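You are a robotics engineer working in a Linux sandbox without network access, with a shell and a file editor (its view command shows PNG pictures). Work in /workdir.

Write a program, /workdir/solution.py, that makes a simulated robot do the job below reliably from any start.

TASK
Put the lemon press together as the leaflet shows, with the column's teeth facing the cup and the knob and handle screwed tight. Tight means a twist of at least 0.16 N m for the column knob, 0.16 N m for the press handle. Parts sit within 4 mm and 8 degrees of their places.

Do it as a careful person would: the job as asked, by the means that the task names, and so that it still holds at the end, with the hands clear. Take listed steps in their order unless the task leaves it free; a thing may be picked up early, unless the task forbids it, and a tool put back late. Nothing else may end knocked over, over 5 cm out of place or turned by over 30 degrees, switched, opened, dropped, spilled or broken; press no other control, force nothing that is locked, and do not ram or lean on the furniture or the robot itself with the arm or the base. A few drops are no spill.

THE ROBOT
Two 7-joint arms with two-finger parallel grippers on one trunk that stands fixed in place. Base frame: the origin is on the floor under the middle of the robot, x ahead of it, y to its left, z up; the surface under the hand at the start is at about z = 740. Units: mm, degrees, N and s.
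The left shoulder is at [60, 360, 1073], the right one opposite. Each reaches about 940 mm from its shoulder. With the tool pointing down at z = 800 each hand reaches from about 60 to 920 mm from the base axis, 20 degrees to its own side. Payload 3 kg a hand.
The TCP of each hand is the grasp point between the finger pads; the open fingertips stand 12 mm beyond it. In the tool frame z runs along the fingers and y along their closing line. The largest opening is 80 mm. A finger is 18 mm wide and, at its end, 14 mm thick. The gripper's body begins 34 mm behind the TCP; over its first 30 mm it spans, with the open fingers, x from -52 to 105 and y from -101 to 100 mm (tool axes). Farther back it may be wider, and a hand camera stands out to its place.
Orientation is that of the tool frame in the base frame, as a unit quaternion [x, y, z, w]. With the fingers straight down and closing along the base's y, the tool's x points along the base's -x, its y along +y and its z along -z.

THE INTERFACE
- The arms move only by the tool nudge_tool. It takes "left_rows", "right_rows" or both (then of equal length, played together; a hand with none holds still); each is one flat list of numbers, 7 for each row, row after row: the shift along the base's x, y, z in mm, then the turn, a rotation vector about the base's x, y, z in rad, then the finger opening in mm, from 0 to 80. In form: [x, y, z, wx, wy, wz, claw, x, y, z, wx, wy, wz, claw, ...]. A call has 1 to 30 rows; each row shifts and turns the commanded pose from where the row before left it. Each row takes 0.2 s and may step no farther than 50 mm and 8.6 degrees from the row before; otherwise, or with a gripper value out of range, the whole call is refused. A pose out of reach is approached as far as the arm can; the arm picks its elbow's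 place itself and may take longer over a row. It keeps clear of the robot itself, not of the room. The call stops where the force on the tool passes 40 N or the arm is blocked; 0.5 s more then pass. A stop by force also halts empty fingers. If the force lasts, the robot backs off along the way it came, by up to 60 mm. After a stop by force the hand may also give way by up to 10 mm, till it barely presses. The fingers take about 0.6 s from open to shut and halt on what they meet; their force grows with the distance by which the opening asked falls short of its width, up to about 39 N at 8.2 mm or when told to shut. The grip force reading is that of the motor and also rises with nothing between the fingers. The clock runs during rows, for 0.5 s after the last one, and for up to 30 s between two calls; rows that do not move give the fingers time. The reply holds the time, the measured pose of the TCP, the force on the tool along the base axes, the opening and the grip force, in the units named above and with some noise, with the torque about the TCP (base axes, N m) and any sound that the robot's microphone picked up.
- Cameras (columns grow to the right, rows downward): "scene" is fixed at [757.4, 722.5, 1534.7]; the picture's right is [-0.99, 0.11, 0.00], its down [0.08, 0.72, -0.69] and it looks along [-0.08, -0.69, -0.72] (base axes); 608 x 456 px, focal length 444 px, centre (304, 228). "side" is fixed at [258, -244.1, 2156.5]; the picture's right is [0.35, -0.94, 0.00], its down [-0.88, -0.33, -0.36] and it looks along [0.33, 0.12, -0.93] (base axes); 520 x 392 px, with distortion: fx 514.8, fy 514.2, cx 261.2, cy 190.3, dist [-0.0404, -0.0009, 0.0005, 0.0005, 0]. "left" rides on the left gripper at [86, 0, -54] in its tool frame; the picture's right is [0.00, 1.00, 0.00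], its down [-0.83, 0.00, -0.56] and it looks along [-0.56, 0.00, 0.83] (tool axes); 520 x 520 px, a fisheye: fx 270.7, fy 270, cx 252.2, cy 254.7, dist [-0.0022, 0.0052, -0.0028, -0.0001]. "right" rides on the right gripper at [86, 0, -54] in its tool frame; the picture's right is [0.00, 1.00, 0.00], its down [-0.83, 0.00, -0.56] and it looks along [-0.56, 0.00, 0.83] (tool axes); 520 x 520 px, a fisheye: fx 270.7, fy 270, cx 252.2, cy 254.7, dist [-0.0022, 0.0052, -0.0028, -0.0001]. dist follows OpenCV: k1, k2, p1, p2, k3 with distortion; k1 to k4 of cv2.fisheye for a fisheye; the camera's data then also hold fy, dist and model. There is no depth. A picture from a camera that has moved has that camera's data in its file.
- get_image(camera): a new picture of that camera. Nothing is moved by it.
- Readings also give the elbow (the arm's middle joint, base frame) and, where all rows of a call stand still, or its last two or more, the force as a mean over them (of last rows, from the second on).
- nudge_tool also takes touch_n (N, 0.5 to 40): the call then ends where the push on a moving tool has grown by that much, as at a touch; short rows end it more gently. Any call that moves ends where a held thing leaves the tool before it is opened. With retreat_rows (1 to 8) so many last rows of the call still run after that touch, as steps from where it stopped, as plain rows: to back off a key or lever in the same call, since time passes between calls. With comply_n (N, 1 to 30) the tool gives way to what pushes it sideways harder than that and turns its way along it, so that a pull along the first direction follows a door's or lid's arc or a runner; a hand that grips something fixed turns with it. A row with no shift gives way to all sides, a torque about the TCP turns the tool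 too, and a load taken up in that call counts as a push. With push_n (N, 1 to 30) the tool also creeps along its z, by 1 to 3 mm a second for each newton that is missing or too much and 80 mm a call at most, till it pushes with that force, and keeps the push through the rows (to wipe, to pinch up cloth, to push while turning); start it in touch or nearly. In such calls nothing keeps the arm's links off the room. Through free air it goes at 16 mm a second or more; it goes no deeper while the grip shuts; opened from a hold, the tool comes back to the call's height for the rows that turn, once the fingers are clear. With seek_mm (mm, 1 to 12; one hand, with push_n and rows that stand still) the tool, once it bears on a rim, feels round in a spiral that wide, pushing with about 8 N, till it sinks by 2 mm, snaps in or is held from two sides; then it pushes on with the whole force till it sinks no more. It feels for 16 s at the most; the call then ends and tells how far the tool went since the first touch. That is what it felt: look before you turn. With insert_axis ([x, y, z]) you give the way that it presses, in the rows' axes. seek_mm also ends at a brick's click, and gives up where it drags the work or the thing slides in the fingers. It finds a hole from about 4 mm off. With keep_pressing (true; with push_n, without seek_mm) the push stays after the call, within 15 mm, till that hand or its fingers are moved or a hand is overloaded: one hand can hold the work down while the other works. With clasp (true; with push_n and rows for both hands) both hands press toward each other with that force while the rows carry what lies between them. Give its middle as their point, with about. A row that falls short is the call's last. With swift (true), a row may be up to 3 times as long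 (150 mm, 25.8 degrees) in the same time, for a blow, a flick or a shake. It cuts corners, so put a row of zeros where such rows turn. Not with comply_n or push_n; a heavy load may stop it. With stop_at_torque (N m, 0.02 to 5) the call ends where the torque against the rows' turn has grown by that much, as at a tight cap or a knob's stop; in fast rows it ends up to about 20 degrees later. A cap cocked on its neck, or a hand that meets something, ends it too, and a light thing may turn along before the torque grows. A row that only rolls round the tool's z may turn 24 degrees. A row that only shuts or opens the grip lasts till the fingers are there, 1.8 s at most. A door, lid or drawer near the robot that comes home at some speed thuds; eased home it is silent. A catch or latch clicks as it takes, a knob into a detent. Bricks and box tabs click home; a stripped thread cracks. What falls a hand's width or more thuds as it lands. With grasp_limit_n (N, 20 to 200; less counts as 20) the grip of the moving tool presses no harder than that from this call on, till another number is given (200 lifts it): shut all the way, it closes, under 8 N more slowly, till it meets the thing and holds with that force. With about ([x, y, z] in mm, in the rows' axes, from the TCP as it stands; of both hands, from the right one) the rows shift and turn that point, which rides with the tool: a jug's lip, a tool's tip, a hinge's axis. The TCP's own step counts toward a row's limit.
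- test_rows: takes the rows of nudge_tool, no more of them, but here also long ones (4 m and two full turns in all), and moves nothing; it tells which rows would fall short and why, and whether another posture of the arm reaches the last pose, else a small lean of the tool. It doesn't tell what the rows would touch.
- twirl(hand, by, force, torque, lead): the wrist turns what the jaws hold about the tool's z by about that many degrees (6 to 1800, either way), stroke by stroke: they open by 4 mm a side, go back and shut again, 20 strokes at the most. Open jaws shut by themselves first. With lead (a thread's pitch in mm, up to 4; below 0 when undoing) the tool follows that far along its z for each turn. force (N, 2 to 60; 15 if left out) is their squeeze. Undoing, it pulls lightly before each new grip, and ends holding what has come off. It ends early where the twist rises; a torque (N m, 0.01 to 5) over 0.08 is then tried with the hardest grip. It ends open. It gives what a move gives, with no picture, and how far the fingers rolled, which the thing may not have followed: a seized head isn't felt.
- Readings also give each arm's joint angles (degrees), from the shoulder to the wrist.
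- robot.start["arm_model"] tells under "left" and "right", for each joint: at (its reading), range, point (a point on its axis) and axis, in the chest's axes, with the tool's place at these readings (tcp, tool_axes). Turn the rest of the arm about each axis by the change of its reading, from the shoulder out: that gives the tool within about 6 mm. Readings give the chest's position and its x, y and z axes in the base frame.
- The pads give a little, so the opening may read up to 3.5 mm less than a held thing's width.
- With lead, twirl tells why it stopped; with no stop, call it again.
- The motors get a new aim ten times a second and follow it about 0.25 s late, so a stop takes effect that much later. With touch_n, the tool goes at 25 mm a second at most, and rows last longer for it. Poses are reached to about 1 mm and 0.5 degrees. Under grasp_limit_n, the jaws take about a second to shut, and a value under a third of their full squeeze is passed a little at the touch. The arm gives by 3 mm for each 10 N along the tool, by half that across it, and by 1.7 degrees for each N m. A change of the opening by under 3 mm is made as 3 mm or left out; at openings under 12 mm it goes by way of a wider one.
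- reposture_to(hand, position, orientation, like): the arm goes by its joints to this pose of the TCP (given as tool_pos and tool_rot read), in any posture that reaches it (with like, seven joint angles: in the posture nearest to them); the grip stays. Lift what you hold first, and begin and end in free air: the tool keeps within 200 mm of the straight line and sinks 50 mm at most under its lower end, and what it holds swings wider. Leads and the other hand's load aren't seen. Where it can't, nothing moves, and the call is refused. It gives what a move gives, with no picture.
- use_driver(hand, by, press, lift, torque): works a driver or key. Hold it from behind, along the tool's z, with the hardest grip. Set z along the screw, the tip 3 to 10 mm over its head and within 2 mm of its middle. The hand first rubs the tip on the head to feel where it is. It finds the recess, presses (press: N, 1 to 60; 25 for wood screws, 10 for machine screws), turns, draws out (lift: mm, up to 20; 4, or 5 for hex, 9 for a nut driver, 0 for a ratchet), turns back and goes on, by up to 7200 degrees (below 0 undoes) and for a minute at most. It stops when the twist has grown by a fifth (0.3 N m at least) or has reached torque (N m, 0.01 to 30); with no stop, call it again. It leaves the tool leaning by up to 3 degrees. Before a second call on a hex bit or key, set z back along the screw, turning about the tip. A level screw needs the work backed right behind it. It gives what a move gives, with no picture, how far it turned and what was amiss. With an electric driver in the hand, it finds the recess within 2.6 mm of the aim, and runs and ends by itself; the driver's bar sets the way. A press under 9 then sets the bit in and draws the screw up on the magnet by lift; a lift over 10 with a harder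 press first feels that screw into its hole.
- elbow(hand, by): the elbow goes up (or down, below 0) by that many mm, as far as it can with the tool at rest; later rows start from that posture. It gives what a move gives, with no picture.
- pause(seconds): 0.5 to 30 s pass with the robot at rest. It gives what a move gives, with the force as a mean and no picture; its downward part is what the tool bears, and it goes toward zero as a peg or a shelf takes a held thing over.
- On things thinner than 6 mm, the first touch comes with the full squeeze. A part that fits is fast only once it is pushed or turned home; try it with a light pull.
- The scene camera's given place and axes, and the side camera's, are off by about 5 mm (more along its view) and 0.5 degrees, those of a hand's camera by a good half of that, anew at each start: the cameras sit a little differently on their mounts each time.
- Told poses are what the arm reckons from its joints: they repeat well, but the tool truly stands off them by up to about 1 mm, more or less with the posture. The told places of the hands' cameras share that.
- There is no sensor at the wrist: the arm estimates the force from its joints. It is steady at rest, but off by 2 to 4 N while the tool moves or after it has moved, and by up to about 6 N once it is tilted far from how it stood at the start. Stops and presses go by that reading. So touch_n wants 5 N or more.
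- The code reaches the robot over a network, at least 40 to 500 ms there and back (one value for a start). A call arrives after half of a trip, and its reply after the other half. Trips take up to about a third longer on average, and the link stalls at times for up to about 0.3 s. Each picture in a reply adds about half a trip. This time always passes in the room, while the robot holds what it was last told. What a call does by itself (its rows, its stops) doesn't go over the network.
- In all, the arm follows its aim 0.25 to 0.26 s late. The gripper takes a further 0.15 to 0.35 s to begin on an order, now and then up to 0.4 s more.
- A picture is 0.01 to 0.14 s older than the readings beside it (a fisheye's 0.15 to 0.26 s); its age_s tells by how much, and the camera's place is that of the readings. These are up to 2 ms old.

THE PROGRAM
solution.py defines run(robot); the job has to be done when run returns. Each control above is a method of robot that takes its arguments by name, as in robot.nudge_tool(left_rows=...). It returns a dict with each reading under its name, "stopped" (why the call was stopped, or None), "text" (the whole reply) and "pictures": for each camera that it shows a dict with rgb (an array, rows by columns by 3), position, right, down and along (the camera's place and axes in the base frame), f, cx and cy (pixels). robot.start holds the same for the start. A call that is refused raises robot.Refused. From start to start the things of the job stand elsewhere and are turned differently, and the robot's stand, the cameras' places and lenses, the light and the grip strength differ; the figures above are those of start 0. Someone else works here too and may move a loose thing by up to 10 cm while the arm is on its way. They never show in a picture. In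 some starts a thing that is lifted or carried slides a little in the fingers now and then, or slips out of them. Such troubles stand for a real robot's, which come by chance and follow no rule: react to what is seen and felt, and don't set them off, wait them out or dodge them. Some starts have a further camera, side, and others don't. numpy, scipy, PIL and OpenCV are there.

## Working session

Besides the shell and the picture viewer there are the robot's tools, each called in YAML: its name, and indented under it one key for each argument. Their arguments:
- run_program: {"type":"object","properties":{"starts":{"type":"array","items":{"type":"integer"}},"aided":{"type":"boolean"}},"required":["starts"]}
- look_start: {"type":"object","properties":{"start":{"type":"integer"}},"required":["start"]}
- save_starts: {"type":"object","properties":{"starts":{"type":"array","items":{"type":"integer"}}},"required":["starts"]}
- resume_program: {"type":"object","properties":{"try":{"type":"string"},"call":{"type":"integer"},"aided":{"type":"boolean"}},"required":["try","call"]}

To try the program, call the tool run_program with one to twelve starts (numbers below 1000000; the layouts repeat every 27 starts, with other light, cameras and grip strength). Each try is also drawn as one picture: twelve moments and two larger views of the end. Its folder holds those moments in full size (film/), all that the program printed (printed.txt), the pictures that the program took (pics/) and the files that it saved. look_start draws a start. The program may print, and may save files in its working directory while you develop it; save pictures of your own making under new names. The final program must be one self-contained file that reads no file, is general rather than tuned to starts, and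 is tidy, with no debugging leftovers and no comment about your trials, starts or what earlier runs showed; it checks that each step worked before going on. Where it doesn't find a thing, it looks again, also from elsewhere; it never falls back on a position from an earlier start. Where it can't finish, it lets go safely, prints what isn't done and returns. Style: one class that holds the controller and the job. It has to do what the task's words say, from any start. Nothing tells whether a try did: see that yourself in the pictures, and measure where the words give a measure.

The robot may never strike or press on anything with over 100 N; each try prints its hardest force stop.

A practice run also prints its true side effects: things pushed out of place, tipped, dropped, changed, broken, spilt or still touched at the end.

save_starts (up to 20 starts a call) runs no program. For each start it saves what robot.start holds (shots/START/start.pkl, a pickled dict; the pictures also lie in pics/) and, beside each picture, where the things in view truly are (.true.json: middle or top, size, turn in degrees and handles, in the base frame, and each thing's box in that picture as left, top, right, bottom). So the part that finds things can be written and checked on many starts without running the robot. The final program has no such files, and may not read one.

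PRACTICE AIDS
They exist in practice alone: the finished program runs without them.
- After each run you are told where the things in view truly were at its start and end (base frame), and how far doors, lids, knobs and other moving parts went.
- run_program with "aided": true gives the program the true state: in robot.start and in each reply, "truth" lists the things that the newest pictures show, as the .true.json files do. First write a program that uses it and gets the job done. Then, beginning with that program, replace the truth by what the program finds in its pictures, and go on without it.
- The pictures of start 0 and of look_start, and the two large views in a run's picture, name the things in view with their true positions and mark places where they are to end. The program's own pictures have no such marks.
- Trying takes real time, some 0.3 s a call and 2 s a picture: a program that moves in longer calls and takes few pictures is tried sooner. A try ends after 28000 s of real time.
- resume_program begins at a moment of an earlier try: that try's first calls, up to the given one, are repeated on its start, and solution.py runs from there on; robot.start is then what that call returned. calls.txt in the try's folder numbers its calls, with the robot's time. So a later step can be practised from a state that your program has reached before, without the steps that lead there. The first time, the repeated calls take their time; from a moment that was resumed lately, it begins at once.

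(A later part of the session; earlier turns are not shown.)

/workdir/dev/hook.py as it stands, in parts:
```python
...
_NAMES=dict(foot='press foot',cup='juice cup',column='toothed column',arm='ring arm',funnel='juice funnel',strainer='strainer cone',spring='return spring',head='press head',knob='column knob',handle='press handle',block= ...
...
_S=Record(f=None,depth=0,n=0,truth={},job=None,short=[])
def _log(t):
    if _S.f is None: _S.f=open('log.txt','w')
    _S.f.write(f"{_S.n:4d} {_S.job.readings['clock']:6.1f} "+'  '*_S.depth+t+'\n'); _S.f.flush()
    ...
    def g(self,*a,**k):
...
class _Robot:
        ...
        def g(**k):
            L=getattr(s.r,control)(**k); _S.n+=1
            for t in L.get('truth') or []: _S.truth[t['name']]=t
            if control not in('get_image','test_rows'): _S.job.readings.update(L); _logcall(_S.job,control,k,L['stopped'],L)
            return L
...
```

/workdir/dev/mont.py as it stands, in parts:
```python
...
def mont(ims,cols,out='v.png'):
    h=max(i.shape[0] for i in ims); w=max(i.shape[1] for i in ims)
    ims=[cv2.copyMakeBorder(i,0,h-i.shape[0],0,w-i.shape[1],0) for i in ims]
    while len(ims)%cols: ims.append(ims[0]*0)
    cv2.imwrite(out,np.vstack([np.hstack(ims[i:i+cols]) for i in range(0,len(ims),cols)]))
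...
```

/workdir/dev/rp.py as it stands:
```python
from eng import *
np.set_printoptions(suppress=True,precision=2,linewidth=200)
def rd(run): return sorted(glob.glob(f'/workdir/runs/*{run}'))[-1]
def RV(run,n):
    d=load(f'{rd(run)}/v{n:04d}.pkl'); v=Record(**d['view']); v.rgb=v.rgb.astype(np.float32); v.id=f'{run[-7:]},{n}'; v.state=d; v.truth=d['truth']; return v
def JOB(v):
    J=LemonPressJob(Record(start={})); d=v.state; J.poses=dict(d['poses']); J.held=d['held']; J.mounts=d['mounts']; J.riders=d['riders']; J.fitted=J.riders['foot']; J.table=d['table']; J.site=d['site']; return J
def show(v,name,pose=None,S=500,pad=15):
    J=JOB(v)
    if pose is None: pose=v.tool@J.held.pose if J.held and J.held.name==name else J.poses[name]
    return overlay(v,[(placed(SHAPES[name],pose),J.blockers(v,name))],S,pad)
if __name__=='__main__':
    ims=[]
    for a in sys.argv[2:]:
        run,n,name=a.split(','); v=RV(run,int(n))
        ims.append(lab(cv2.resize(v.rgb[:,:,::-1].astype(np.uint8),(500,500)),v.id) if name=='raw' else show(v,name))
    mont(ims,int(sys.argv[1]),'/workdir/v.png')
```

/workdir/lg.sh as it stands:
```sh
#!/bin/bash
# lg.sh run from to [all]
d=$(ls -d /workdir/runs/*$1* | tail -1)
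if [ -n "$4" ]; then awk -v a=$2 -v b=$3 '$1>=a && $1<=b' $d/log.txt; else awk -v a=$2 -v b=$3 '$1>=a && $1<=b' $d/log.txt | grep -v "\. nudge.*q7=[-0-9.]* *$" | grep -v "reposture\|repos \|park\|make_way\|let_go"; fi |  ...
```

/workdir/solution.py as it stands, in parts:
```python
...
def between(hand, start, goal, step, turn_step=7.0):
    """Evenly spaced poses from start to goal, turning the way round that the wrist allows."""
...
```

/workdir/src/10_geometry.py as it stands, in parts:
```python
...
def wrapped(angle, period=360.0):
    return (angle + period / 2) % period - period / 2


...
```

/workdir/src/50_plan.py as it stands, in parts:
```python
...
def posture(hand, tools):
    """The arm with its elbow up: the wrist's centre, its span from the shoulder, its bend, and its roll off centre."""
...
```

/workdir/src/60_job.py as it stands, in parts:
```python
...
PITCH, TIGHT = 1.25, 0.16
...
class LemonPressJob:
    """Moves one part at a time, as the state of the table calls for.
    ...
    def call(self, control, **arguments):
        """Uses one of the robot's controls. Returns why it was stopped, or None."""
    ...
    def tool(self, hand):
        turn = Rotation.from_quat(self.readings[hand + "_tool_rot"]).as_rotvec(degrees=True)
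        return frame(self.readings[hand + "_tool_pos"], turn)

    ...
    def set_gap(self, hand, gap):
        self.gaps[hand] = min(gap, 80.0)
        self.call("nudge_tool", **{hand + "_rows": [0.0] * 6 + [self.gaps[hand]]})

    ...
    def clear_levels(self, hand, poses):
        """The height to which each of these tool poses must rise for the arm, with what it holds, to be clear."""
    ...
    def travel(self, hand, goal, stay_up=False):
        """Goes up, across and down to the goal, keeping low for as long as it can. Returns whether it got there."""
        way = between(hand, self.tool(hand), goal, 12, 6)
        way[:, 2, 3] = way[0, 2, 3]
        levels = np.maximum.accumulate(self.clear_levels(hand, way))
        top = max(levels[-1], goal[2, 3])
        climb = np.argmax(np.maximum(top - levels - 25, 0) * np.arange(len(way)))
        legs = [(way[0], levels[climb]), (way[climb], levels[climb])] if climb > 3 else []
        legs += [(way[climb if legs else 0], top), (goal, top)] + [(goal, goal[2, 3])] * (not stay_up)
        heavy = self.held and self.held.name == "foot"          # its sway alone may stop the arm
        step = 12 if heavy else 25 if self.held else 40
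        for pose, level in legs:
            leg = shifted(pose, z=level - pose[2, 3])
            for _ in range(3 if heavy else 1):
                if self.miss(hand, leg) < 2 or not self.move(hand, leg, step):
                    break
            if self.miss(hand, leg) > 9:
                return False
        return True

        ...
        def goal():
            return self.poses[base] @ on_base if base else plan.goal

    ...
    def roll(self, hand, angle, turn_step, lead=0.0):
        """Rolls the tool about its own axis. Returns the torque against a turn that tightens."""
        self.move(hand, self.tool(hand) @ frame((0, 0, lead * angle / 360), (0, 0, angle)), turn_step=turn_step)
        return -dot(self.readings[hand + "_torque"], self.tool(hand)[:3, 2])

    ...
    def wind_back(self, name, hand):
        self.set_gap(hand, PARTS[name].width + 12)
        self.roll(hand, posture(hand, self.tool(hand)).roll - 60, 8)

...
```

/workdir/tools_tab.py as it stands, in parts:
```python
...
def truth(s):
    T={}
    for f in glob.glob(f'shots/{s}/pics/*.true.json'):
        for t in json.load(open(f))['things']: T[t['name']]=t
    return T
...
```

```bash
cd /workdir; ./lg.sh 031_start31 366 400 all | cut -c1-170; ./lg.sh 031_start31 440 499 all | awk '{print $1,$2,$6,$7,$9,$10,$11,$12,$13,$14,$15}' | tr -d '()' | awk 'NR%1==0' | cut -c1-100; grep -c . runs/031_start31/calls.txt; grep -i "sound\|hear\|thud\|click" runs/031_start31/log.txt | cut -c1-20,150-300 | head
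```

```text
 367 637.9 . nudge r (698.3,25.5,984.3 y125.7 t0.3) g28.8/26 F[-0.7, -1.2, 0.2] T[0.23, -0.14, 0.06] q7=-94.0 
 368 637.9 fit m0.88 s0.70 d[ 0.3 -0. -0.2] r[-0.1 -0. 0. ]
 368 637.9 fit m0.88 s0.66 d[ 0.4 -0. -0.3] r[-0.2 0.3 -0. ]
 368 637.9 locate_held [v364 v366 v368] = None inhand [ 0.7 0. 15.6] world(698.7,25.0,968.7 y5.6 t0.4) ERR(-0.3,1.1,1.6 y121) truetilt 0 z967.0
 368 637.9 fit m0.65 s0.24 d[-0.2 -0.4 -0.2] r[ 0.4 -0.1 -0. ]
 368 637.9 locate column [v364 v366 v368] [1.50 0.80 0.70 1.20] = 0.65 (700.3,23.6,751.2 y-99.4 t1.1) ERR(-1.4,0.6,-1.0 y1) truetilt 1 z752.0
 369 639.7 . nudge r (696.4,26.1,975.5 y125.7 t0.9) g28.8/26 F[-0.4, -1.3, -0.6] T[0.21, 0.02, 0.14] q7=-93.6 
 370 641.5 . nudge r (698.1,25.5,966.5 y125.7 t0.9) g28.8/26 F[0.5, -1.0, 0.3] T[0.13, -0.14, -0.08] q7=-93.6 {'touch_n': 7} STOP row 5 (right hand): TOUCH
 371 643.3 . pause r (698.1,25.5,966.5 y125.7 t0.9) g28.8/26 F[0.0, -1.5, 0.2] T[0.13, -0.14, -0.09] q7=-93.6 {'seconds': 1} 
 371 643.3 < lower = (697.0,25.7,941.2 y5.6 t1.1) 
 371 643.3 > screw_down knob right
 372 696.2 . twirl r (698.3,23.8,963.4 y-54.8 t1.0) g44.8/0 F[-0.8, -1.6, 0.4] T[0.13, -0.19, 0.02] q7=82.7 {'by': 900, 'force': 20, 'torque': 0.3, 'lead': 1.25} TXT cloc
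 373 697.8 . nudge r (698.3,23.9,963.4 y-54.8 t1.0) g41.8/0 F[-0.7, -1.5, 0.4] T[0.13, -0.18, 0.02] q7=82.7 
 374 703.8 . nudge r (697.6,23.5,963.4 y136.0 t1.0) g41.8/0 F[-0.2, -2.2, -0.4] T[0.43, -0.13, -0.06] q7=-96.6 
 375 705.5 . nudge r (697.7,23.7,963.1 y126.1 t1.1) g41.8/0 F[-0.8, -1.3, 0.9] T[0.38, -0.17, 0.07] q7=-87.4 
 376 707.1 . nudge r (698.0,23.4,963.2 y116.1 t1.1) g41.8/0 F[-0.6, -2.2, 0.3] T[0.51, -0.21, -0.05] q7=-78.0 
 377 708.7 . nudge r (697.7,23.8,963.4 y106.1 t1.1) g41.8/0 F[-0.9, -0.6, 0.4] T[0.18, 0.01, 0.04] q7=-68.6 
 378 710.2 . nudge r (698.3,23.3,962.9 y95.9 t1.1) g41.8/0 F[-1.2, -2.1, 2.1] T[0.21, -0.13, 0.02] q7=-58.9 
 379 711.9 . nudge r (697.8,24.0,963.1 y85.9 t1.0) g41.8/0 F[-0.9, -0.6, 1.1] T[0.1, -0.09, 0.01] q7=-49.5 
 380 713.6 . nudge r (696.9,24.0,963.2 y76.0 t1.0) g41.8/0 F[-0.7, -1.9, 0.4] T[0.34, -0.35, 0.06] q7=-40.1 
 381 715.2 . nudge r (697.7,23.7,963.2 y65.8 t1.0) g41.8/0 F[-2.1, -2.0, 1.5] T[0.42, -0.24, -0.02] q7=-30.6 
 382 716.8 . nudge r (697.6,24.0,963.3 y56.2 t0.9) g41.8/0 F[-1.4, -0.8, 0.5] T[0.17, -0.17, -0.04] q7=-21.5 
 383 718.4 . nudge r (697.4,23.2,963.0 y46.2 t1.1) g41.8/0 F[-2.0, -1.4, 1.6] T[0.24, -0.17, 0.16] q7=-12.1 
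 384 720.0 . nudge r (697.6,23.9,963.6 y35.9 t1.0) g41.8/0 F[-0.8, -1.1, 0.4] T[0.12, -0.2, -0.1] q7=-2.4 
 385 721.6 . nudge r (697.8,23.9,963.2 y25.9 t1.0) g41.8/0 F[-0.7, -1.1, 0.4] T[0.24, -0.26, 0.04] q7=7.0 
 386 723.3 . nudge r (697.9,23.3,963.0 y16.1 t1.0) g41.8/0 F[0.3, -2.3, 1.2] T[0.48, -0.12, 0.24] q7=16.3 
 387 724.4 . nudge r (697.9,23.3,963.1 y16.1 t1.0) g41.8/0 F[0.1, -2.3, 1.2] T[0.48, -0.13, 0.23] q7=16.3 
 388 728.5 . nudge r (697.8,23.8,963.7 y136.2 t0.7) g41.8/0 F[-1.4, -2.3, 0.7] T[0.27, -0.19, 0.0] q7=-96.8 
 389 730.4 . nudge r (697.9,23.9,963.9 y136.1 t0.7) g28.6/26 F[-1.1, -2.1, 1.3] T[0.28, -0.19, -0.04] q7=-96.8 
 390 732.9 . nudge r (698.2,24.1,963.9 y112.0 t0.8) g28.6/26 F[-1.0, 0.3, 0.4] T[0.11, -0.21, -0.02] q7=-74.0 
 391 735.3 . nudge r (698.2,23.8,963.8 y87.9 t0.7) g28.6/26 F[3.5, 1.4, 1.2] T[0.22, -0.07, -0.12] q7=-51.4 
 392 737.8 . nudge r (698.4,23.8,963.8 y64.0 t0.7) g28.4/26 F[3.8, 0.7, 0.7] T[0.18, 0.05, 0.0] q7=-28.8 
 393 740.3 . nudge r (698.6,23.8,963.8 y40.0 t0.6) g28.6/27 F[3.3, 0.9, 0.9] T[0.31, 0.06, 0.02] q7=-6.3 
 394 742.7 . nudge r (698.7,23.5,963.7 y16.0 t0.5) g28.6/26 F[3.4, -2.1, 0.0] T[0.41, -0.03, -0.03] q7=16.3 
 395 744.1 . nudge r (698.7,23.5,963.7 y17.4 t0.6) g28.6/26 F[2.9, -2.2, -0.9] T[0.22, -0.16, -0.07] q7=15.0 
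 396 745.9 . nudge r (698.8,23.6,963.7 y17.4 t0.6) g41.6/0 F[-1.4, -2.1, -1.0] T[0.22, -0.16, -0.05] q7=15.0 
 397 750.0 . nudge r (697.8,23.7,963.6 y136.6 t1.1) g41.6/0 F[-0.2, -1.2, 1.0] T[0.22, -0.04, -0.07] q7=-97.0 
 398 751.6 . nudge r (697.7,24.2,963.8 y136.6 t0.9) g28.8/26 F[-1.2, -2.3, 0.0] T[0.33, -0.04, 0.05] q7=-97.0 
 399 754.0 . nudge r (697.9,24.3,963.8 y112.6 t0.6) g28.8/26 F[-0.9, -1.1, 1.2] T[0.27, -0.14, 0.07] q7=-74.5 
 400 756.4 . nudge r (698.0,23.9,963.7 y88.5 t0.7) g28.8/26 F[2.2, -0.2, 0.2] T[0.25, -0.12, 0.11] q7=-51.9 
440 848.2 698.7,23.3,963.2 y17.4 g28.8/26 F[3.7, -0.8, 0.5] T[0.26, -0.04, 0.03]
441 849.9 698.8,23.3,963.1 y17.2 g41.8/0 F[-0.4, -1.3, 0.5] T[0.29, -0.05, 0.06]
442 853.9 697.9,23.8,963.6 y136.6 g41.8/0 F[-0.1, 0.6, 0.7] T[-0.09, -0.03, -0.08]
443 855.9 697.8,23.9,963.8 y136.6 g28.6/26 F[-0.4, 0.9, 0.6] T[-0.05, 0.02, -0.09]
444 858.3 698.0,24.1,963.6 y112.7 g28.6/26 F[-0.1, -0.2, 1.2] T[0.18, -0.11, -0.14]
445 860.7 698.2,23.9,963.6 y88.7 g28.6/26 F[-0.5, -2.6, -0.2] T[0.27, -0.19, -0.02]
446 863.1 698.3,23.7,963.5 y64.6 g28.6/26 F[4.5, -0.2, 0.0] T[0.25, -0.12, -0.1]
447 865.6 698.5,23.5,963.4 y40.5 g28.6/26 F[4.3, 0.0, 1.7] T[0.22, -0.03, -0.1]
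448 868.0 698.6,23.4,963.2 y16.6 g28.6/26 F[2.9, 0.1, 1.4] T[0.39, -0.27, -0.01]
449 869.5 698.7,23.4,963.3 y18.2 g28.6/26 F[2.5, -0.9, 0.4] T[0.18, -0.15, -0.14]
450 871.2 698.8,23.5,963.3 y18.3 g41.6/0 F[-2.0, -1.1, 0.4] T[0.15, -0.18, -0.12]
451 875.2 697.7,23.7,963.0 y136.0 g41.6/0 F[-0.2, -2.0, 1.3] T[0.5, 0.1, 0.0]
452 877.2 697.7,23.9,963.0 y136.0 g29.2/26 F[0.0, -1.6, 1.3] T[0.45, 0.08, 0.0]
453 880.3 698.0,24.0,962.9 y112.4 g29.2/26 F[-0.8, -1.4, 1.4] T[0.27, -0.09, 0.12]
454 882.7 698.1,23.9,962.9 y88.1 g29.2/26 F[3.0, 0.2, -1.4] T[0.39, -0.17, 0.11]
455 885.1 698.2,23.7,962.7 y64.1 g29.2/26 F[3.3, 1.0, -3.0] T[0.37, -0.26, -0.05]
456 887.6 698.5,23.5,962.7 y40.0 g29.2/27 F[3.9, -0.1, -3.4] T[0.22, -0.1, -0.03]
457 890.0 698.6,23.2,962.6 y16.0 g29.2/26 F[2.8, -0.9, -2.9] T[0.23, -0.31, 0.07]
458 891.4 698.6,23.2,962.7 y17.8 g29.2/26 F[3.3, -1.9, -1.5] T[0.09, -0.12, -0.1]
459 894.0 698.9,23.4,961.6 y17.8 g41.2/0 F[-2.1, -1.2, 0.4] T[0.14, -0.1, -0.15]
460 898.0 697.7,23.2,963.1 y136.2 g41.2/0 F[-1.5, -1.9, 0.8] T[0.21, -0.08, -0.01]
461 899.5 697.8,23.3,963.1 y136.1 g28.6/26 F[-0.8, -1.0, 1.0] T[0.15, -0.08, -0.04]
462 901.9 697.9,23.4,963.0 y112.0 g28.6/26 F[-0.4, -1.8, 1.9] T[0.43, -0.17, 0.07]
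463 904.3 698.2,23.6,963.0 y88.1 g28.6/26 F[-0.1, -1.1, 1.5] T[0.3, -0.3, -0.08]
464 906.8 698.1,23.4,962.9 y64.2 g28.6/26 F[0.5, -1.4, 0.4] T[0.46, -0.08, 0.1]
465 909.2 698.1,23.3,962.8 y39.9 g28.6/26 F[1.9, 0.8, -0.2] T[0.17, -0.16, 0.1]
466 911.6 698.1,23.2,962.7 y15.9 g28.6/26 F[3.7, 0.1, -0.1] T[0.31, -0.22, 0.1]
467 913.0 698.2,23.2,962.7 y18.1 g28.6/26 F[2.6, -0.3, 0.7] T[0.36, -0.22, -0.01]
468 914.9 698.4,23.2,963.0 y18.1 g41.6/0 F[-2.1, -1.9, 0.8] T[0.37, -0.22, 0.01]
469 918.8 697.9,23.2,962.9 y136.0 g41.6/0 F[-1.9, -2.1, 1.5] T[0.2, -0.11, 0.21]
470 920.5 697.9,23.4,963.1 y135.8 g28.8/26 F[-1.6, -2.0, 1.6] T[0.18, -0.07, 0.21]
471 923.0 698.1,23.5,963.1 y112.2 g28.8/26 F[-1.8, -2.3, 0.7] T[0.39, -0.27, -0.1]
472 925.4 698.1,23.5,963.1 y87.9 g28.8/26 F[2.6, -1.2, 1.5] T[0.54, -0.13, -0.02]
473 927.8 698.3,23.4,963.1 y63.8 g28.8/25 F[3.4, 0.0, 1.3] T[0.3, -0.1, -0.03]
474 930.2 698.4,23.3,963.1 y40.1 g28.8/26 F[3.9, 0.3, 1.0] T[0.37, -0.08, 0.02]
475 932.6 698.5,23.1,963.1 y15.7 g28.8/25 F[2.1, 1.1, 0.9] T[0.0, -0.31, -0.1]
476 934.0 698.4,23.2,963.1 y17.7 g28.8/26 F[2.6, 0.8, 1.2] T[0.3, -0.09, -0.08]
477 935.9 698.5,23.2,963.2 y17.7 g41.8/0 F[-2.3, -1.0, 1.2] T[0.14, -0.28, 0.09]
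478 939.9 697.4,23.2,963.4 y136.1 g41.8/0 F[-1.5, -0.8, 2.5] T[0.18, -0.2, 0.0]
479 941.9 697.6,23.6,963.4 y136.0 g29.2/26 F[-1.2, -0.7, 2.3] T[0.17, -0.11, -0.05]
480 944.3 697.8,23.9,963.5 y112.2 g29.2/26 F[-0.9, -0.9, 0.7] T[0.31, -0.23, -0.03]
481 946.7 698.0,23.9,963.4 y88.2 g29.2/26 F[2.9, 0.0, 0.4] T[0.23, -0.01, 0.07]
482 949.2 698.2,23.3,963.2 y64.6 g28.8/25 F[-0.2, -1.3, 1.9] T[0.29, -0.1, 0.23]
483 951.6 697.9,23.2,962.7 y40.7 g28.6/25 F[1.5, -2.3, 0.5] T[0.31, -0.14, 0.23]
484 954.8 697.7,23.7,962.7 y16.6 g29.2/26 F[-2.6, -1.2, -1.1] T[0.41, -0.16, 0.22]
485 956.3 697.6,23.5,962.7 y18.3 g29.2/26 F[-2.5, -1.3, -3.1] T[0.43, -0.13, -0.15]
486 958.2 697.6,23.5,962.7 y18.3 g41.2/0 F[-2.2, -0.9, 0.9] T[0.23, -0.32, 0.12]
487 962.2 697.5,23.5,963.2 y136.0 g41.2/0 F[-1.0, -2.2, 1.1] T[0.01, -0.11, 0.11]
488 963.4 698.0,23.7,963.5 y136.0 g28.8/26 F[1.6, -1.9, 2.3] T[0.47, -0.14, -0.12]
489 965.8 697.6,24.6,963.3 y112.6 g29.2/26 F[2.3, 0.4, 0.2] T[0.38, -0.13, 0.2]
490 968.2 698.0,23.4,963.3 y88.5 g28.8/26 F[2.0, -0.2, 1.7] T[0.33, -0.21, 0.25]
491 970.6 697.9,23.3,963.4 y64.2 g29.2/26 F[3.3, -3.3, 1.2] T[0.34, -0.14, 0.38]
492 973.0 698.1,23.3,963.4 y40.3 g28.8/26 F[1.1, -3.3, 0.5] T[0.43, -0.29, 0.33]
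493 975.4 697.5,23.7,963.2 y16.3 g29.2/26 F[-1.5, -3.3, 0.4] T[0.56, -0.3, 0.23]
494 976.9 697.4,23.9,963.0 y17.6 g29.2/27 F[-2.3, -1.9, 0.8] T[0.47, -0.34, -0.06]
494 976.9 None        
494 976.9         
495 978.6 697.4,23.9,963.0 y17.9 g38.2/0 F[-1.8, -2.2, 0.8] T[0.36, -0.31, -0.13]
496 980.6 697.2,23.4,1008.3 y17.9 g38.2/0 F[-1.8, -1.9, 1.0] T[0.44, -0.24, -0.16]
496 980.6 None        
497 982.1 712.6,-24.6,1008.2 y17.9 g38.2/0 F[-1.8, -2.0, 0.2] T[0.31, -0.11, -0.17]
499 984.1 681.7,71.3,1008.9 y17.9 g38.2/0 F[-0.4, -1.7, 0.1] T[0.13, -0.13, 0.13]
622
```

```bash
cd /workdir; ls runs/031_start31/film; sed -n 370,374p runs/031_start31/calls.txt | cut -c1-200; python3 - <<'EOF'
import sys; sys.path.insert(0,'/workdir/dev')
from rp import *
for n in (344,351,357,364,366,368,498,500,503,505,507,610):
    try: v=RV('031_start31',n)
    except Exception as e: continue
    print(n,[(k[:8],t['centre'],t['yaw'],t['tilt']) for k,t in v.truth.items() if k in('strainer cone','juice funnel','press head','ring arm')])
EOF
```

```text
00_0s.png
01_67s.png
02_102s.png
03_147s.png
04_204s.png
05_287s.png
06_399s.png
07_550s.png
08_775s.png
09_907s.png
10_1106s.png
11_1283s.png
370 641.5 s nudge_tool
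371 643.3 s pause
372 696.2 s twirl
373 697.8 s nudge_tool
374 703.8 s nudge_tool
344 [('ring arm', [652.0, 32.0, 848.0], -100.0, 2), ('juice fu', [629.0, 25.0, 836.0], -100.0, 2), ('strainer', [630.0, 37.0, 867.0], -61.0, 2), ('press he', [656.0, 22.0, 920.0], -100.0, 2)]
351 [('ring arm', [652.0, 32.0, 848.0], -100.0, 2), ('juice fu', [629.0, 25.0, 836.0], -100.0, 2), ('strainer', [630.0, 37.0, 867.0], -61.0, 2), ('press he', [656.0, 22.0, 920.0], -100.0, 2)]
364 [('ring arm', [652.0, 32.0, 848.0], -100.0, 2), ('juice fu', [629.0, 25.0, 836.0], -100.0, 2), ('strainer', [630.0, 37.0, 867.0], -61.0, 2), ('press he', [656.0, 22.0, 920.0], -100.0, 2)]
366 [('ring arm', [652.0, 32.0, 848.0], -100.0, 2), ('juice fu', [629.0, 25.0, 836.0], -100.0, 2), ('strainer', [630.0, 37.0, 867.0], -61.0, 2), ('press he', [656.0, 22.0, 920.0], -100.0, 2)]
368 [('ring arm', [652.0, 32.0, 848.0], -100.0, 2), ('juice fu', [629.0, 25.0, 836.0], -100.0, 2), ('strainer', [630.0, 37.0, 867.0], -61.0, 2), ('press he', [656.0, 22.0, 920.0], -100.0, 2)]
498 [('ring arm', [652.0, 32.0, 848.0], -100.0, 2), ('juice fu', [634.0, 24.0, 836.0], -77.0, 2), ('strainer', [631.0, 36.0, 873.0], -47.0, 21), ('press he', [656.0, 22.0, 920.0], -100.0, 2)]
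500 [('ring arm', [652.0, 32.0, 848.0], -100.0, 2), ('juice fu', [634.0, 24.0, 836.0], -77.0, 2), ('strainer', [631.0, 36.0, 873.0], -47.0, 21), ('press he', [656.0, 22.0, 920.0], -100.0, 2)]
503 [('ring arm', [652.0, 32.0, 848.0], -100.0, 2), ('juice fu', [634.0, 24.0, 836.0], -77.0, 2), ('strainer', [631.0, 36.0, 873.0], -47.0, 21), ('press he', [656.0, 22.0, 920.0], -100.0, 2)]
505 [('ring arm', [652.0, 32.0, 848.0], -100.0, 2), ('juice fu', [634.0, 24.0, 836.0], -77.0, 2), ('strainer', [631.0, 36.0, 873.0], -47.0, 21), ('press he', [656.0, 22.0, 920.0], -100.0, 2)]
507 [('ring arm', [652.0, 32.0, 848.0], -100.0, 2), ('juice fu', [634.0, 24.0, 836.0], -77.0, 2), ('strainer', [631.0, 36.0, 873.0], -47.0, 21), ('press he', [656.0, 22.0, 920.0], -100.0, 2)]
610 [('ring arm', [651.0, 31.0, 848.0], -100.0, 2), ('juice fu', [634.0, 23.0, 836.0], -77.0, 2), ('strainer', [630.0, 35.0, 873.0], -48.0, 20), ('press he', [655.0, 21.0, 920.0], -100.0, 3)]
```

```bash
cd /workdir; python3 - <<'EOF'
import sys; sys.path.insert(0,'/workdir/dev')
from rp import *
from PIL import Image
d=rd('031_start31')
print(Image.open(d+'/film/08_775s.png').size)
ims=[]
for f in ('07_550s','08_775s','09_907s','10_1106s'):
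    im=cv2.imread(f'{d}/film/{f}.png'); ims.append(lab(cv2.resize(im,(500,375)),f))
mont(ims,4,'/workdir/v2.png')
ims=[lab(cv2.resize(RV('031_start31',n).rgb[:,:,::-1].astype(np.uint8),(520,520)),str(n)) for n in (342,503,505,507)]
mont(ims,4,'/workdir/v.png')
EOF
```

```text
(640, 400)
```

View /workdir/v.png

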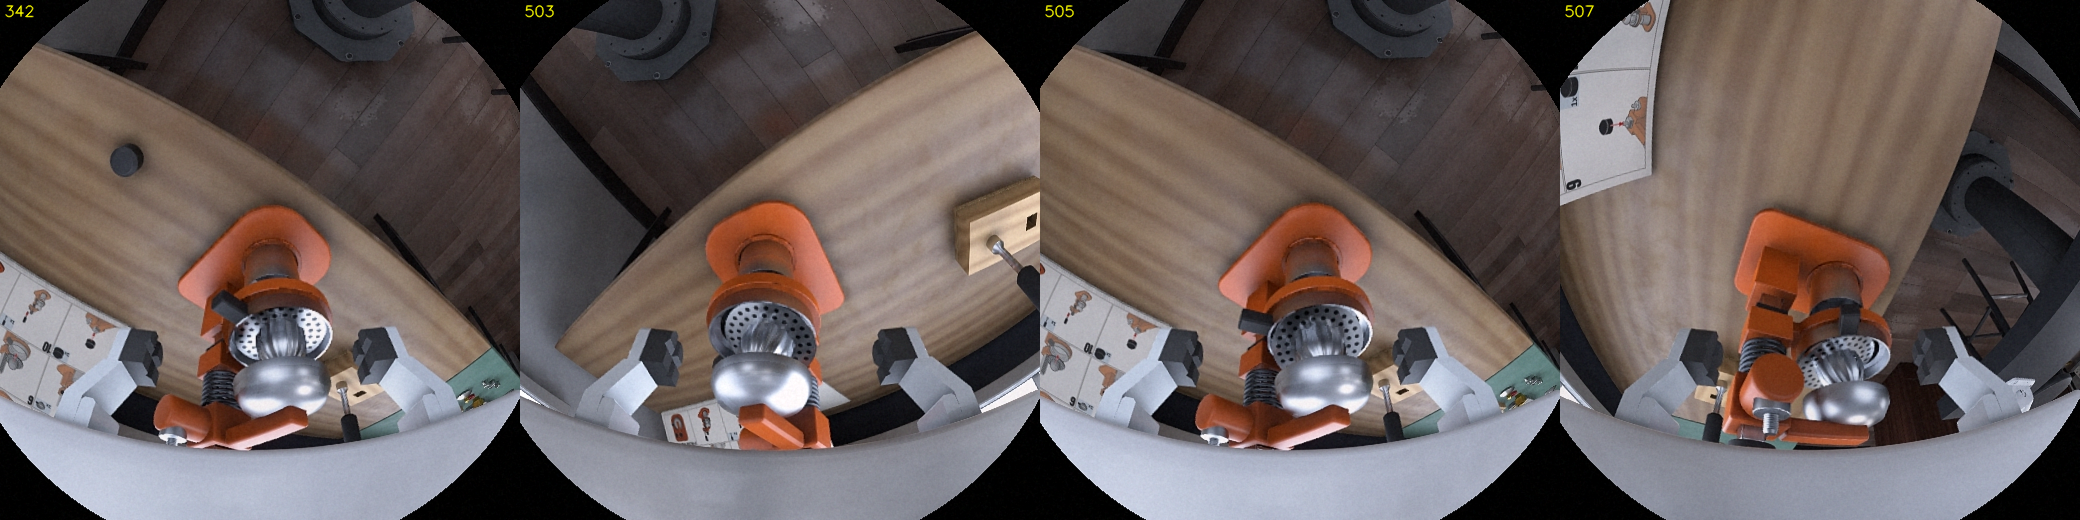

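View /workdir/v2.png

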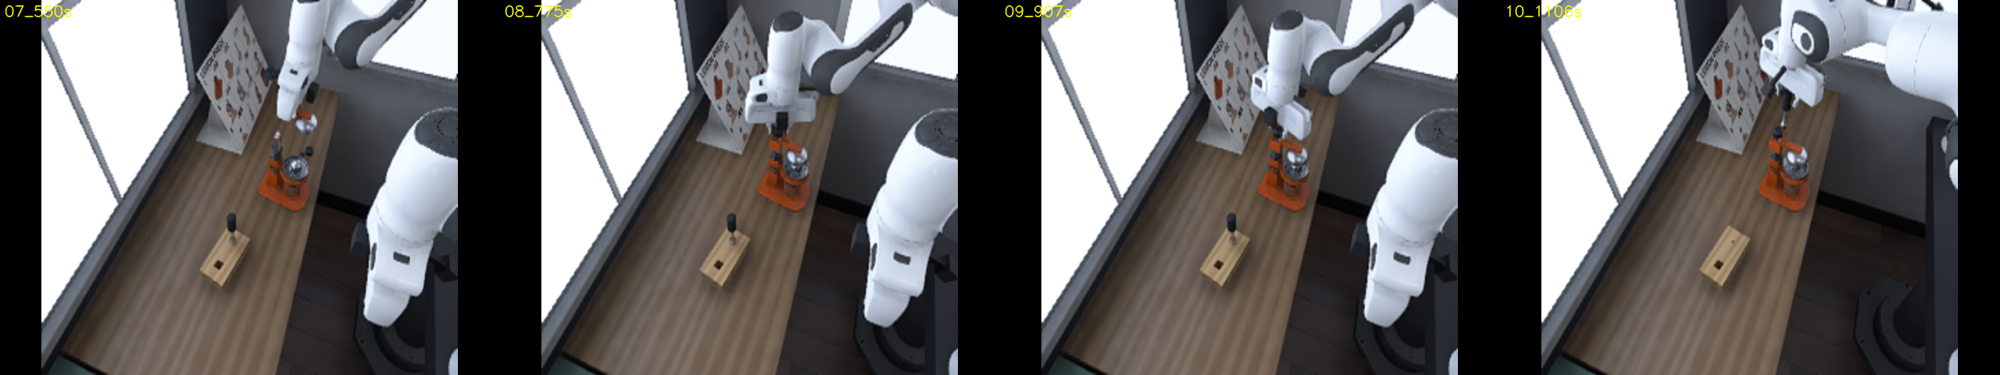

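```bash
cd /workdir; python3 - <<'EOF'
import sys; sys.path.insert(0,'/workdir/dev')
from rp import *
d=rd('031_start31')
ims=[]
for f in ('07_550s','08_775s','09_907s','10_1106s'):
    im=cv2.imread(f'{d}/film/{f}.png'); ims.append(lab(cv2.resize(im[140:220,290:370],(400,400),interpolation=cv2.INTER_CUBIC),f))
mont(ims,4,'/workdir/v2.png')
EOF
```

```text
(no output)
```

View /workdir/v2.png

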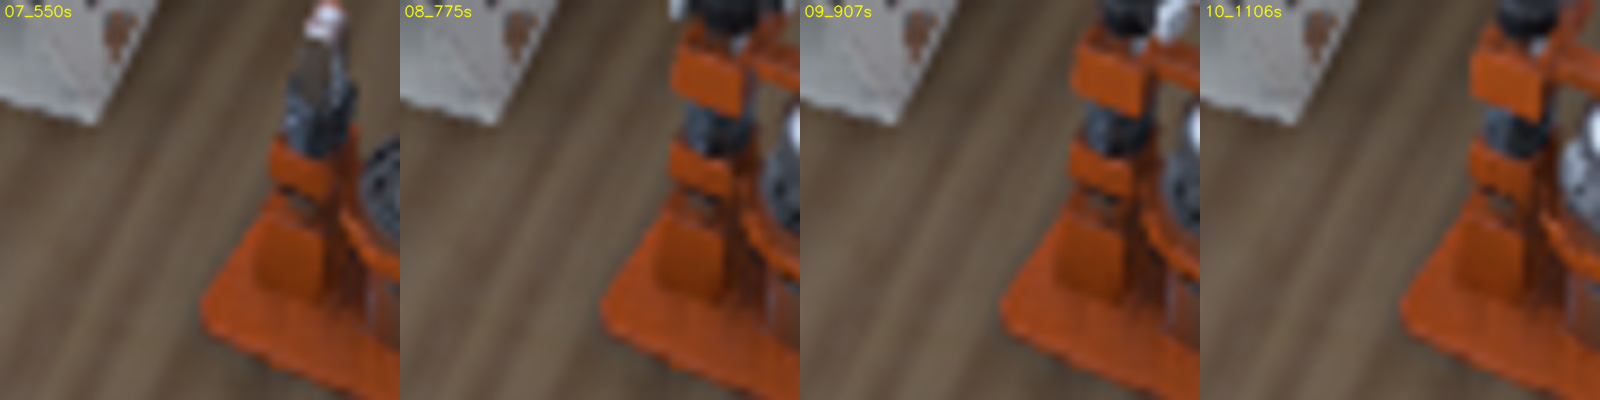

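```bash
cd /workdir; cat > /tmp/edit3.py <<'EOF'
import sys; sys.path.insert(0,'/workdir/dev')
s=open('/workdir/src/60_job.py').read()
a=s.index('        way = between(hand, self.tool(hand), goal, 12, 6)'); b=s.index('        heavy = self.held')
s=s[:a]+'''        here = self.tool(hand)
        way = between(hand, here, goal, 12, 6)
        way[:, 2, 3] = min(here[2, 3], goal[2, 3])
        levels = np.maximum.accumulate(self.clear_levels(hand, way))
        top, levels = max(levels[-1], goal[2, 3]), np.maximum(levels, here[2, 3])
        climb = np.argmax(np.maximum(top - levels - 25, 0) * np.arange(len(way)))
        legs = [(here, levels[climb]), (way[climb], levels[climb]), (way[climb], top)]
        legs = (legs if climb > 3 else [(here, max(top, here[2, 3]))]) + [(goal, top)] + [(goal, goal[2, 3])] * (not stay_up)
'''+s[b:]
open('/workdir/src/60_job.py','w').write(s)
EOF
python3 /tmp/edit3.py
cat > mx.sh <<'EOF'
#!/bin/bash
cd /workdir; cat src/*.py dev/hook.py $1 > solution.py; python3 -m py_compile solution.py
EOF
chmod +x mx.sh
cat > dev/x1.py <<'EOF'

def run(robot):
    J=_S.job=LemonPressJob(_Robot(robot)); hand='right'; name='knob'; J.gaps[hand]=41.5
    last=[None]
    def st(tag,pic=False):
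        if pic: J.call('get_image',camera='scene')
        T=_S.truth; s=' '.join(f"{k[:3]}{T[_NAMES[k]]['centre']}y{T[_NAMES[k]]['yaw']:.0f}t{T[_NAMES[k]]['tilt']}" for k in('column','arm','funnel','strainer','head') if _NAMES[k] in T).replace('.0','').replace(', ',',')
        if s!=last[0]: print(tag,s,'knob',T.get(_NAMES['knob'],{}).get('yaw'))
        last[0]=s
    st('start',True)
    for k in range(3):
        J.wind_back(name,hand); st(f'{k}back')
        J.set_gap(hand,0); st(f'{k}shut')
        for i in range(5):
            t=J.roll(hand,24,4,PITCH); st(f'{k}roll{i} {t:.2f}')
        J.roll(hand,-2,2); st(f'{k}relax')
    st('end',True)
    print({k:v for k,v in _S.truth[_NAMES['knob']].items()})
EOF
./mx.sh dev/x1.py
```

```text
(no output)
```

resume_program:
  try: "031_start31"
  call: 476
  aided: true

```text
start 31: the program ran to its end; ended at 999 s after 29 calls; force stops 0; side effects: press knob is still touched; picture: runs/032_start31/film.png
truly, at the start (base frame, mm): press foot middle [690.0, 76.0, 776.0], turned -27.0 degrees; juice cup middle [701.0, 474.0, 766.0], turned 77.0 degrees; toothed column middle [772.0, 346.0, 847.0], turned -12.0 degrees; ring arm middle [626.0, 312.0, 753.0], turned 92.0 degrees; juice funnel middle [678.0, -299.0, 764.0], turned 152.0 degrees; strainer cone middle [883.0, 117.0, 758.0], turned -36.0 degrees; return spring middle [866.0, 346.0, 758.0], turned 80.0 degrees; press head middle [745.0, -109.0, 763.0], turned 109.0 degrees; column knob middle [610.0, -147.0, 750.0], turned -120.0 degrees; press handle middle [756.0, 273.0, 833.0], turned -102.0 degrees; drying block middle [765.0, 312.0, 764.0], turned -102.0 degrees; press leaflet middle [948.0, -263.0, 873.0], turned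 -89.0 degrees
truly, at the end (base frame, mm): press foot middle [656.0, 31.0, 776.0], turned -100.0 degrees; juice cup middle [632.0, 35.0, 778.0], turned 37.0 degrees; toothed column middle [700.0, 24.0, 853.0], turned -100.0 degrees; ring arm middle [652.0, 32.0, 848.0], turned -100.0 degrees; juice funnel middle [625.0, 25.0, 836.0], turned -122.0 degrees; strainer cone middle [630.0, 36.0, 867.0], turned -137.0 degrees; return spring middle [700.0, 24.0, 880.0], turned 24.0 degrees; press head middle [656.0, 22.0, 920.0], turned -100.0 degrees; column knob middle [700.0, 24.0, 952.0], turned -115.0 degrees; press handle middle [756.0, 273.0, 833.0], turned -102.0 degrees; drying block middle [765.0, 312.0, 764.0], turned -102.0 degrees; press leaflet middle [948.0, -263.0, 873.0], turned -89.0 degrees
]y-63t2 hea[657,22,920]y-101t2 knob -117.0
0relax col[701,23,853]y-100t0 arm[652,31,848]y-100t2 fun[629,25,836]y-100t2 str[630,37,867]y-61t2 hea[657,21,920]y-100t2 knob -115.0
1back col[700,23,853]y-100t1 arm[651,31,848]y-99t2 fun[625,24,836]y-121t2 str[630,35,867]y-137t2 hea[655,22,920]y-100t2 knob -115.0
1shut col[700,23,853]y-100t1 arm[651,31,848]y-99t2 fun[625,24,836]y-121t2 str[630,34,867]y-137t2 hea[655,21,920]y-100t2 knob -115.0
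1roll0 0.02 col[700,23,853]y-100t1 arm[651,31,848]y-99t2 fun[625,25,836]y-122t2 str[630,35,867]y-137t2 hea[655,21,920]y-101t2 knob -116.0
1roll1 0.37 col[700,23,853]y-100t1 arm[651,31,848]y-100t2 fun[625,25,836]y-122t2 str[630,35,867]y-137t2 hea[655,22,920]y-101t2 knob -116.0
1roll2 0.32 col[700,23,853]y-100t1 arm[652,31,848]y-100t2 fun[625,25,836]y-122t2 str[630,35,867]y-138t2 hea[656,22,920]y-101t2 knob -116.0
1roll3 0.17 col[700,24,853]y-101t0 arm[652,32,848]y-100t1 fun[625,26,836]y-123t1 str[631,36,868]y-138t1 hea[656,23,920]y-101t1 knob -117.0
1roll4 0.13 col[700,24,853]y-101t0 arm[652,33,848]y-101t1 fun[626,27,837]y-123t1 str[631,37,868]y-139t1 hea[657,23,920]y-102t1 knob -117.0
1relax col[700,24,853]y-100t0 arm[652,31,848]y-99t1 fun[625,25,837]y-122t1 str[631,35,868]y-137t1 hea[657,22,920]y-100t1 knob -115.0
2back col[700,24,853]y-100t1 arm[651,31,848]y-99t2 fun[625,25,836]y-122t2 str[630,35,867]y-137t2 hea[656,22,920]y-100t2 knob -115.0
2shut col[700,23,853]y-100t1 arm[651,31,848]y-99t2 fun[625,25,836]y-122t2 str[630,35,867]y-137t2 hea[655,21,920]y-100t2 knob -115.0
2roll0 0.17 col[700,23,853]y-100t1 arm[652,31,848]y-100t2 fun[625,25,836]y-122t2 str[630,35,867]y-138t2 hea[656,21,920]y-100t2 knob -116.0
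2roll1 0.25 col[700,23,853]y-100t1 arm[652,32,848]y-100t2 fun[625,26,836]y-123t2 str[630,36,867]y-138t2 hea[656,21,920]y-101t2 knob -116.0
2roll2 0.32 col[700,23,853]y-100t1 arm[652,32,848]y-100t2 fun[625,26,836]y-123t2 str[630,36,867]y-138t2 hea[656,21,920]y-100t2 knob -116.0
2roll3 0.04 col[700,24,853]y-101t0 arm[652,32,848]y-101t2 fun[625,26,836]y-123t2 str[630,36,867]y-138t2 hea[656,22,920]y-101t2 knob -116.0
2roll4 0.12 col[700,24,853]y-101t0 arm[652,33,848]y-101t2 fun[626,27,836]y-124t2 str[631,37,867]y-139t2 hea[657,23,920]y-102t2 knob -117.0
2relax col[700,24,853]y-100t0 arm[652,32,848]y-100t2 fun[625,25,836]y-122t2 str[630,36,867]y-137t2 hea[656,22,920]y-100t2 knob -115.0
{'name': 'column knob', 'centre': [700.0, 24.0, 952.0], 'size': [30.0, 30.0, 20.0], 'yaw': -115.0, 'tilt': 0, 'foot_top_z': [942.0, 962.0]}
```

```bash
cd /workdir; cat > dev/x1.py <<'EOF'

def run(robot):
    J=_S.job=LemonPressJob(_Robot(robot)); hand='right'; name='knob'; J.gaps[hand]=41.5
    last=[None]; out=[]
    def st(tag,pic=False):
        if pic: J.call('get_image',camera='scene')
        T=_S.truth; g=lambda k:T[_NAMES[k]]
        s=np.array([g('funnel')['yaw'],g('strainer')['yaw'],g('strainer')['tilt']])
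        _log(tag+' '+' '.join(f"{k[:3]}{g(k)['centre']}y{g(k)['yaw']:.0f}t{g(k)['tilt']}" for k in('column','arm','funnel','strainer','head','knob')).replace('.0','').replace(', ',','))
        if last[0] is not None and abs(wrapped(s-last[0])).max()>3: out.append(f"{tag}:{wrapped(s-last[0])}")
        last[0]=s
    def back(tag):
        J.set_gap(hand,41.5); st(tag+'open'); J.roll(hand, posture(hand, J.tool(hand)).roll - 60, 8); st(tag+'back')
    st('start',True)
    back('first')
    for k in range(10):
        J.set_gap(hand,0); st(f'{k}shut')
        for i in range(5):
            t=J.roll(hand,24,4,PITCH); st(f'{k}roll{i} {t:.2f}')
        J.roll(hand,-2,2); st(f'{k}relax')
        J.set_gap(hand,41.5); st(f'{k}open'); J.roll(hand,-30,8); st(f'{k}turn')
        J.set_gap(hand,0); st(f'{k}shut2')
        J.roll(hand,-88,6,PITCH); st(f'{k}undo')
        back(f'{k}u')
    print(out)
EOF
./mx.sh dev/x1.py
```

```text
(no output)
```

resume_program:
  try: "031_start31"
  call: 476
  aided: true

```text
start 31: the program ran to its end; ended at 1219 s after 133 calls; force stops 0; side effects: none; picture: runs/033_start31/film.png
truly, at the start (base frame, mm): press foot middle [690.0, 76.0, 776.0], turned -27.0 degrees; juice cup middle [701.0, 474.0, 766.0], turned 77.0 degrees; toothed column middle [772.0, 346.0, 847.0], turned -12.0 degrees; ring arm middle [626.0, 312.0, 753.0], turned 92.0 degrees; juice funnel middle [678.0, -299.0, 764.0], turned 152.0 degrees; strainer cone middle [883.0, 117.0, 758.0], turned -36.0 degrees; return spring middle [866.0, 346.0, 758.0], turned 80.0 degrees; press head middle [745.0, -109.0, 763.0], turned 109.0 degrees; column knob middle [610.0, -147.0, 750.0], turned -120.0 degrees; press handle middle [756.0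, 273.0, 833.0], turned -102.0 degrees; drying block middle [765.0, 312.0, 764.0], turned -102.0 degrees; press leaflet middle [948.0, -263.0, 873.0], turned -89.0 degrees
truly, at the end (base frame, mm): press foot middle [656.0, 31.0, 776.0], turned -100.0 degrees; juice cup middle [632.0, 35.0, 778.0], turned 37.0 degrees; toothed column middle [700.0, 24.0, 853.0], turned -100.0 degrees; ring arm middle [652.0, 32.0, 848.0], turned -100.0 degrees; juice funnel middle [624.0, 26.0, 836.0], turned -126.0 degrees; strainer cone middle [630.0, 36.0, 873.0], turned 22.0 degrees; return spring middle [700.0, 23.0, 880.0], turned 20.0 degrees; press head middle [655.0, 21.0, 920.0], turned -100.0 degrees; column knob middle [699.0, 24.0, 953.0], turned -33.0 degrees; press handle middle [756.0, 273.0, 833.0], turned -102.0 degrees; drying block middle [765.0, 312.0, 764.0], turned -102.0 degrees; press leaflet middle [948.0, -263.0, 873.0], turned -89.0 degrees
['0open:[ 0. -1. 11.]', '1open:[-1. 19. 12.]', '4uopen:[  0. -32.   5.]', '5uopen:[-1. 10. 11.]', '6open:[-24.  96. -38.]', '7open:[ 1. -8. 23.]']
```

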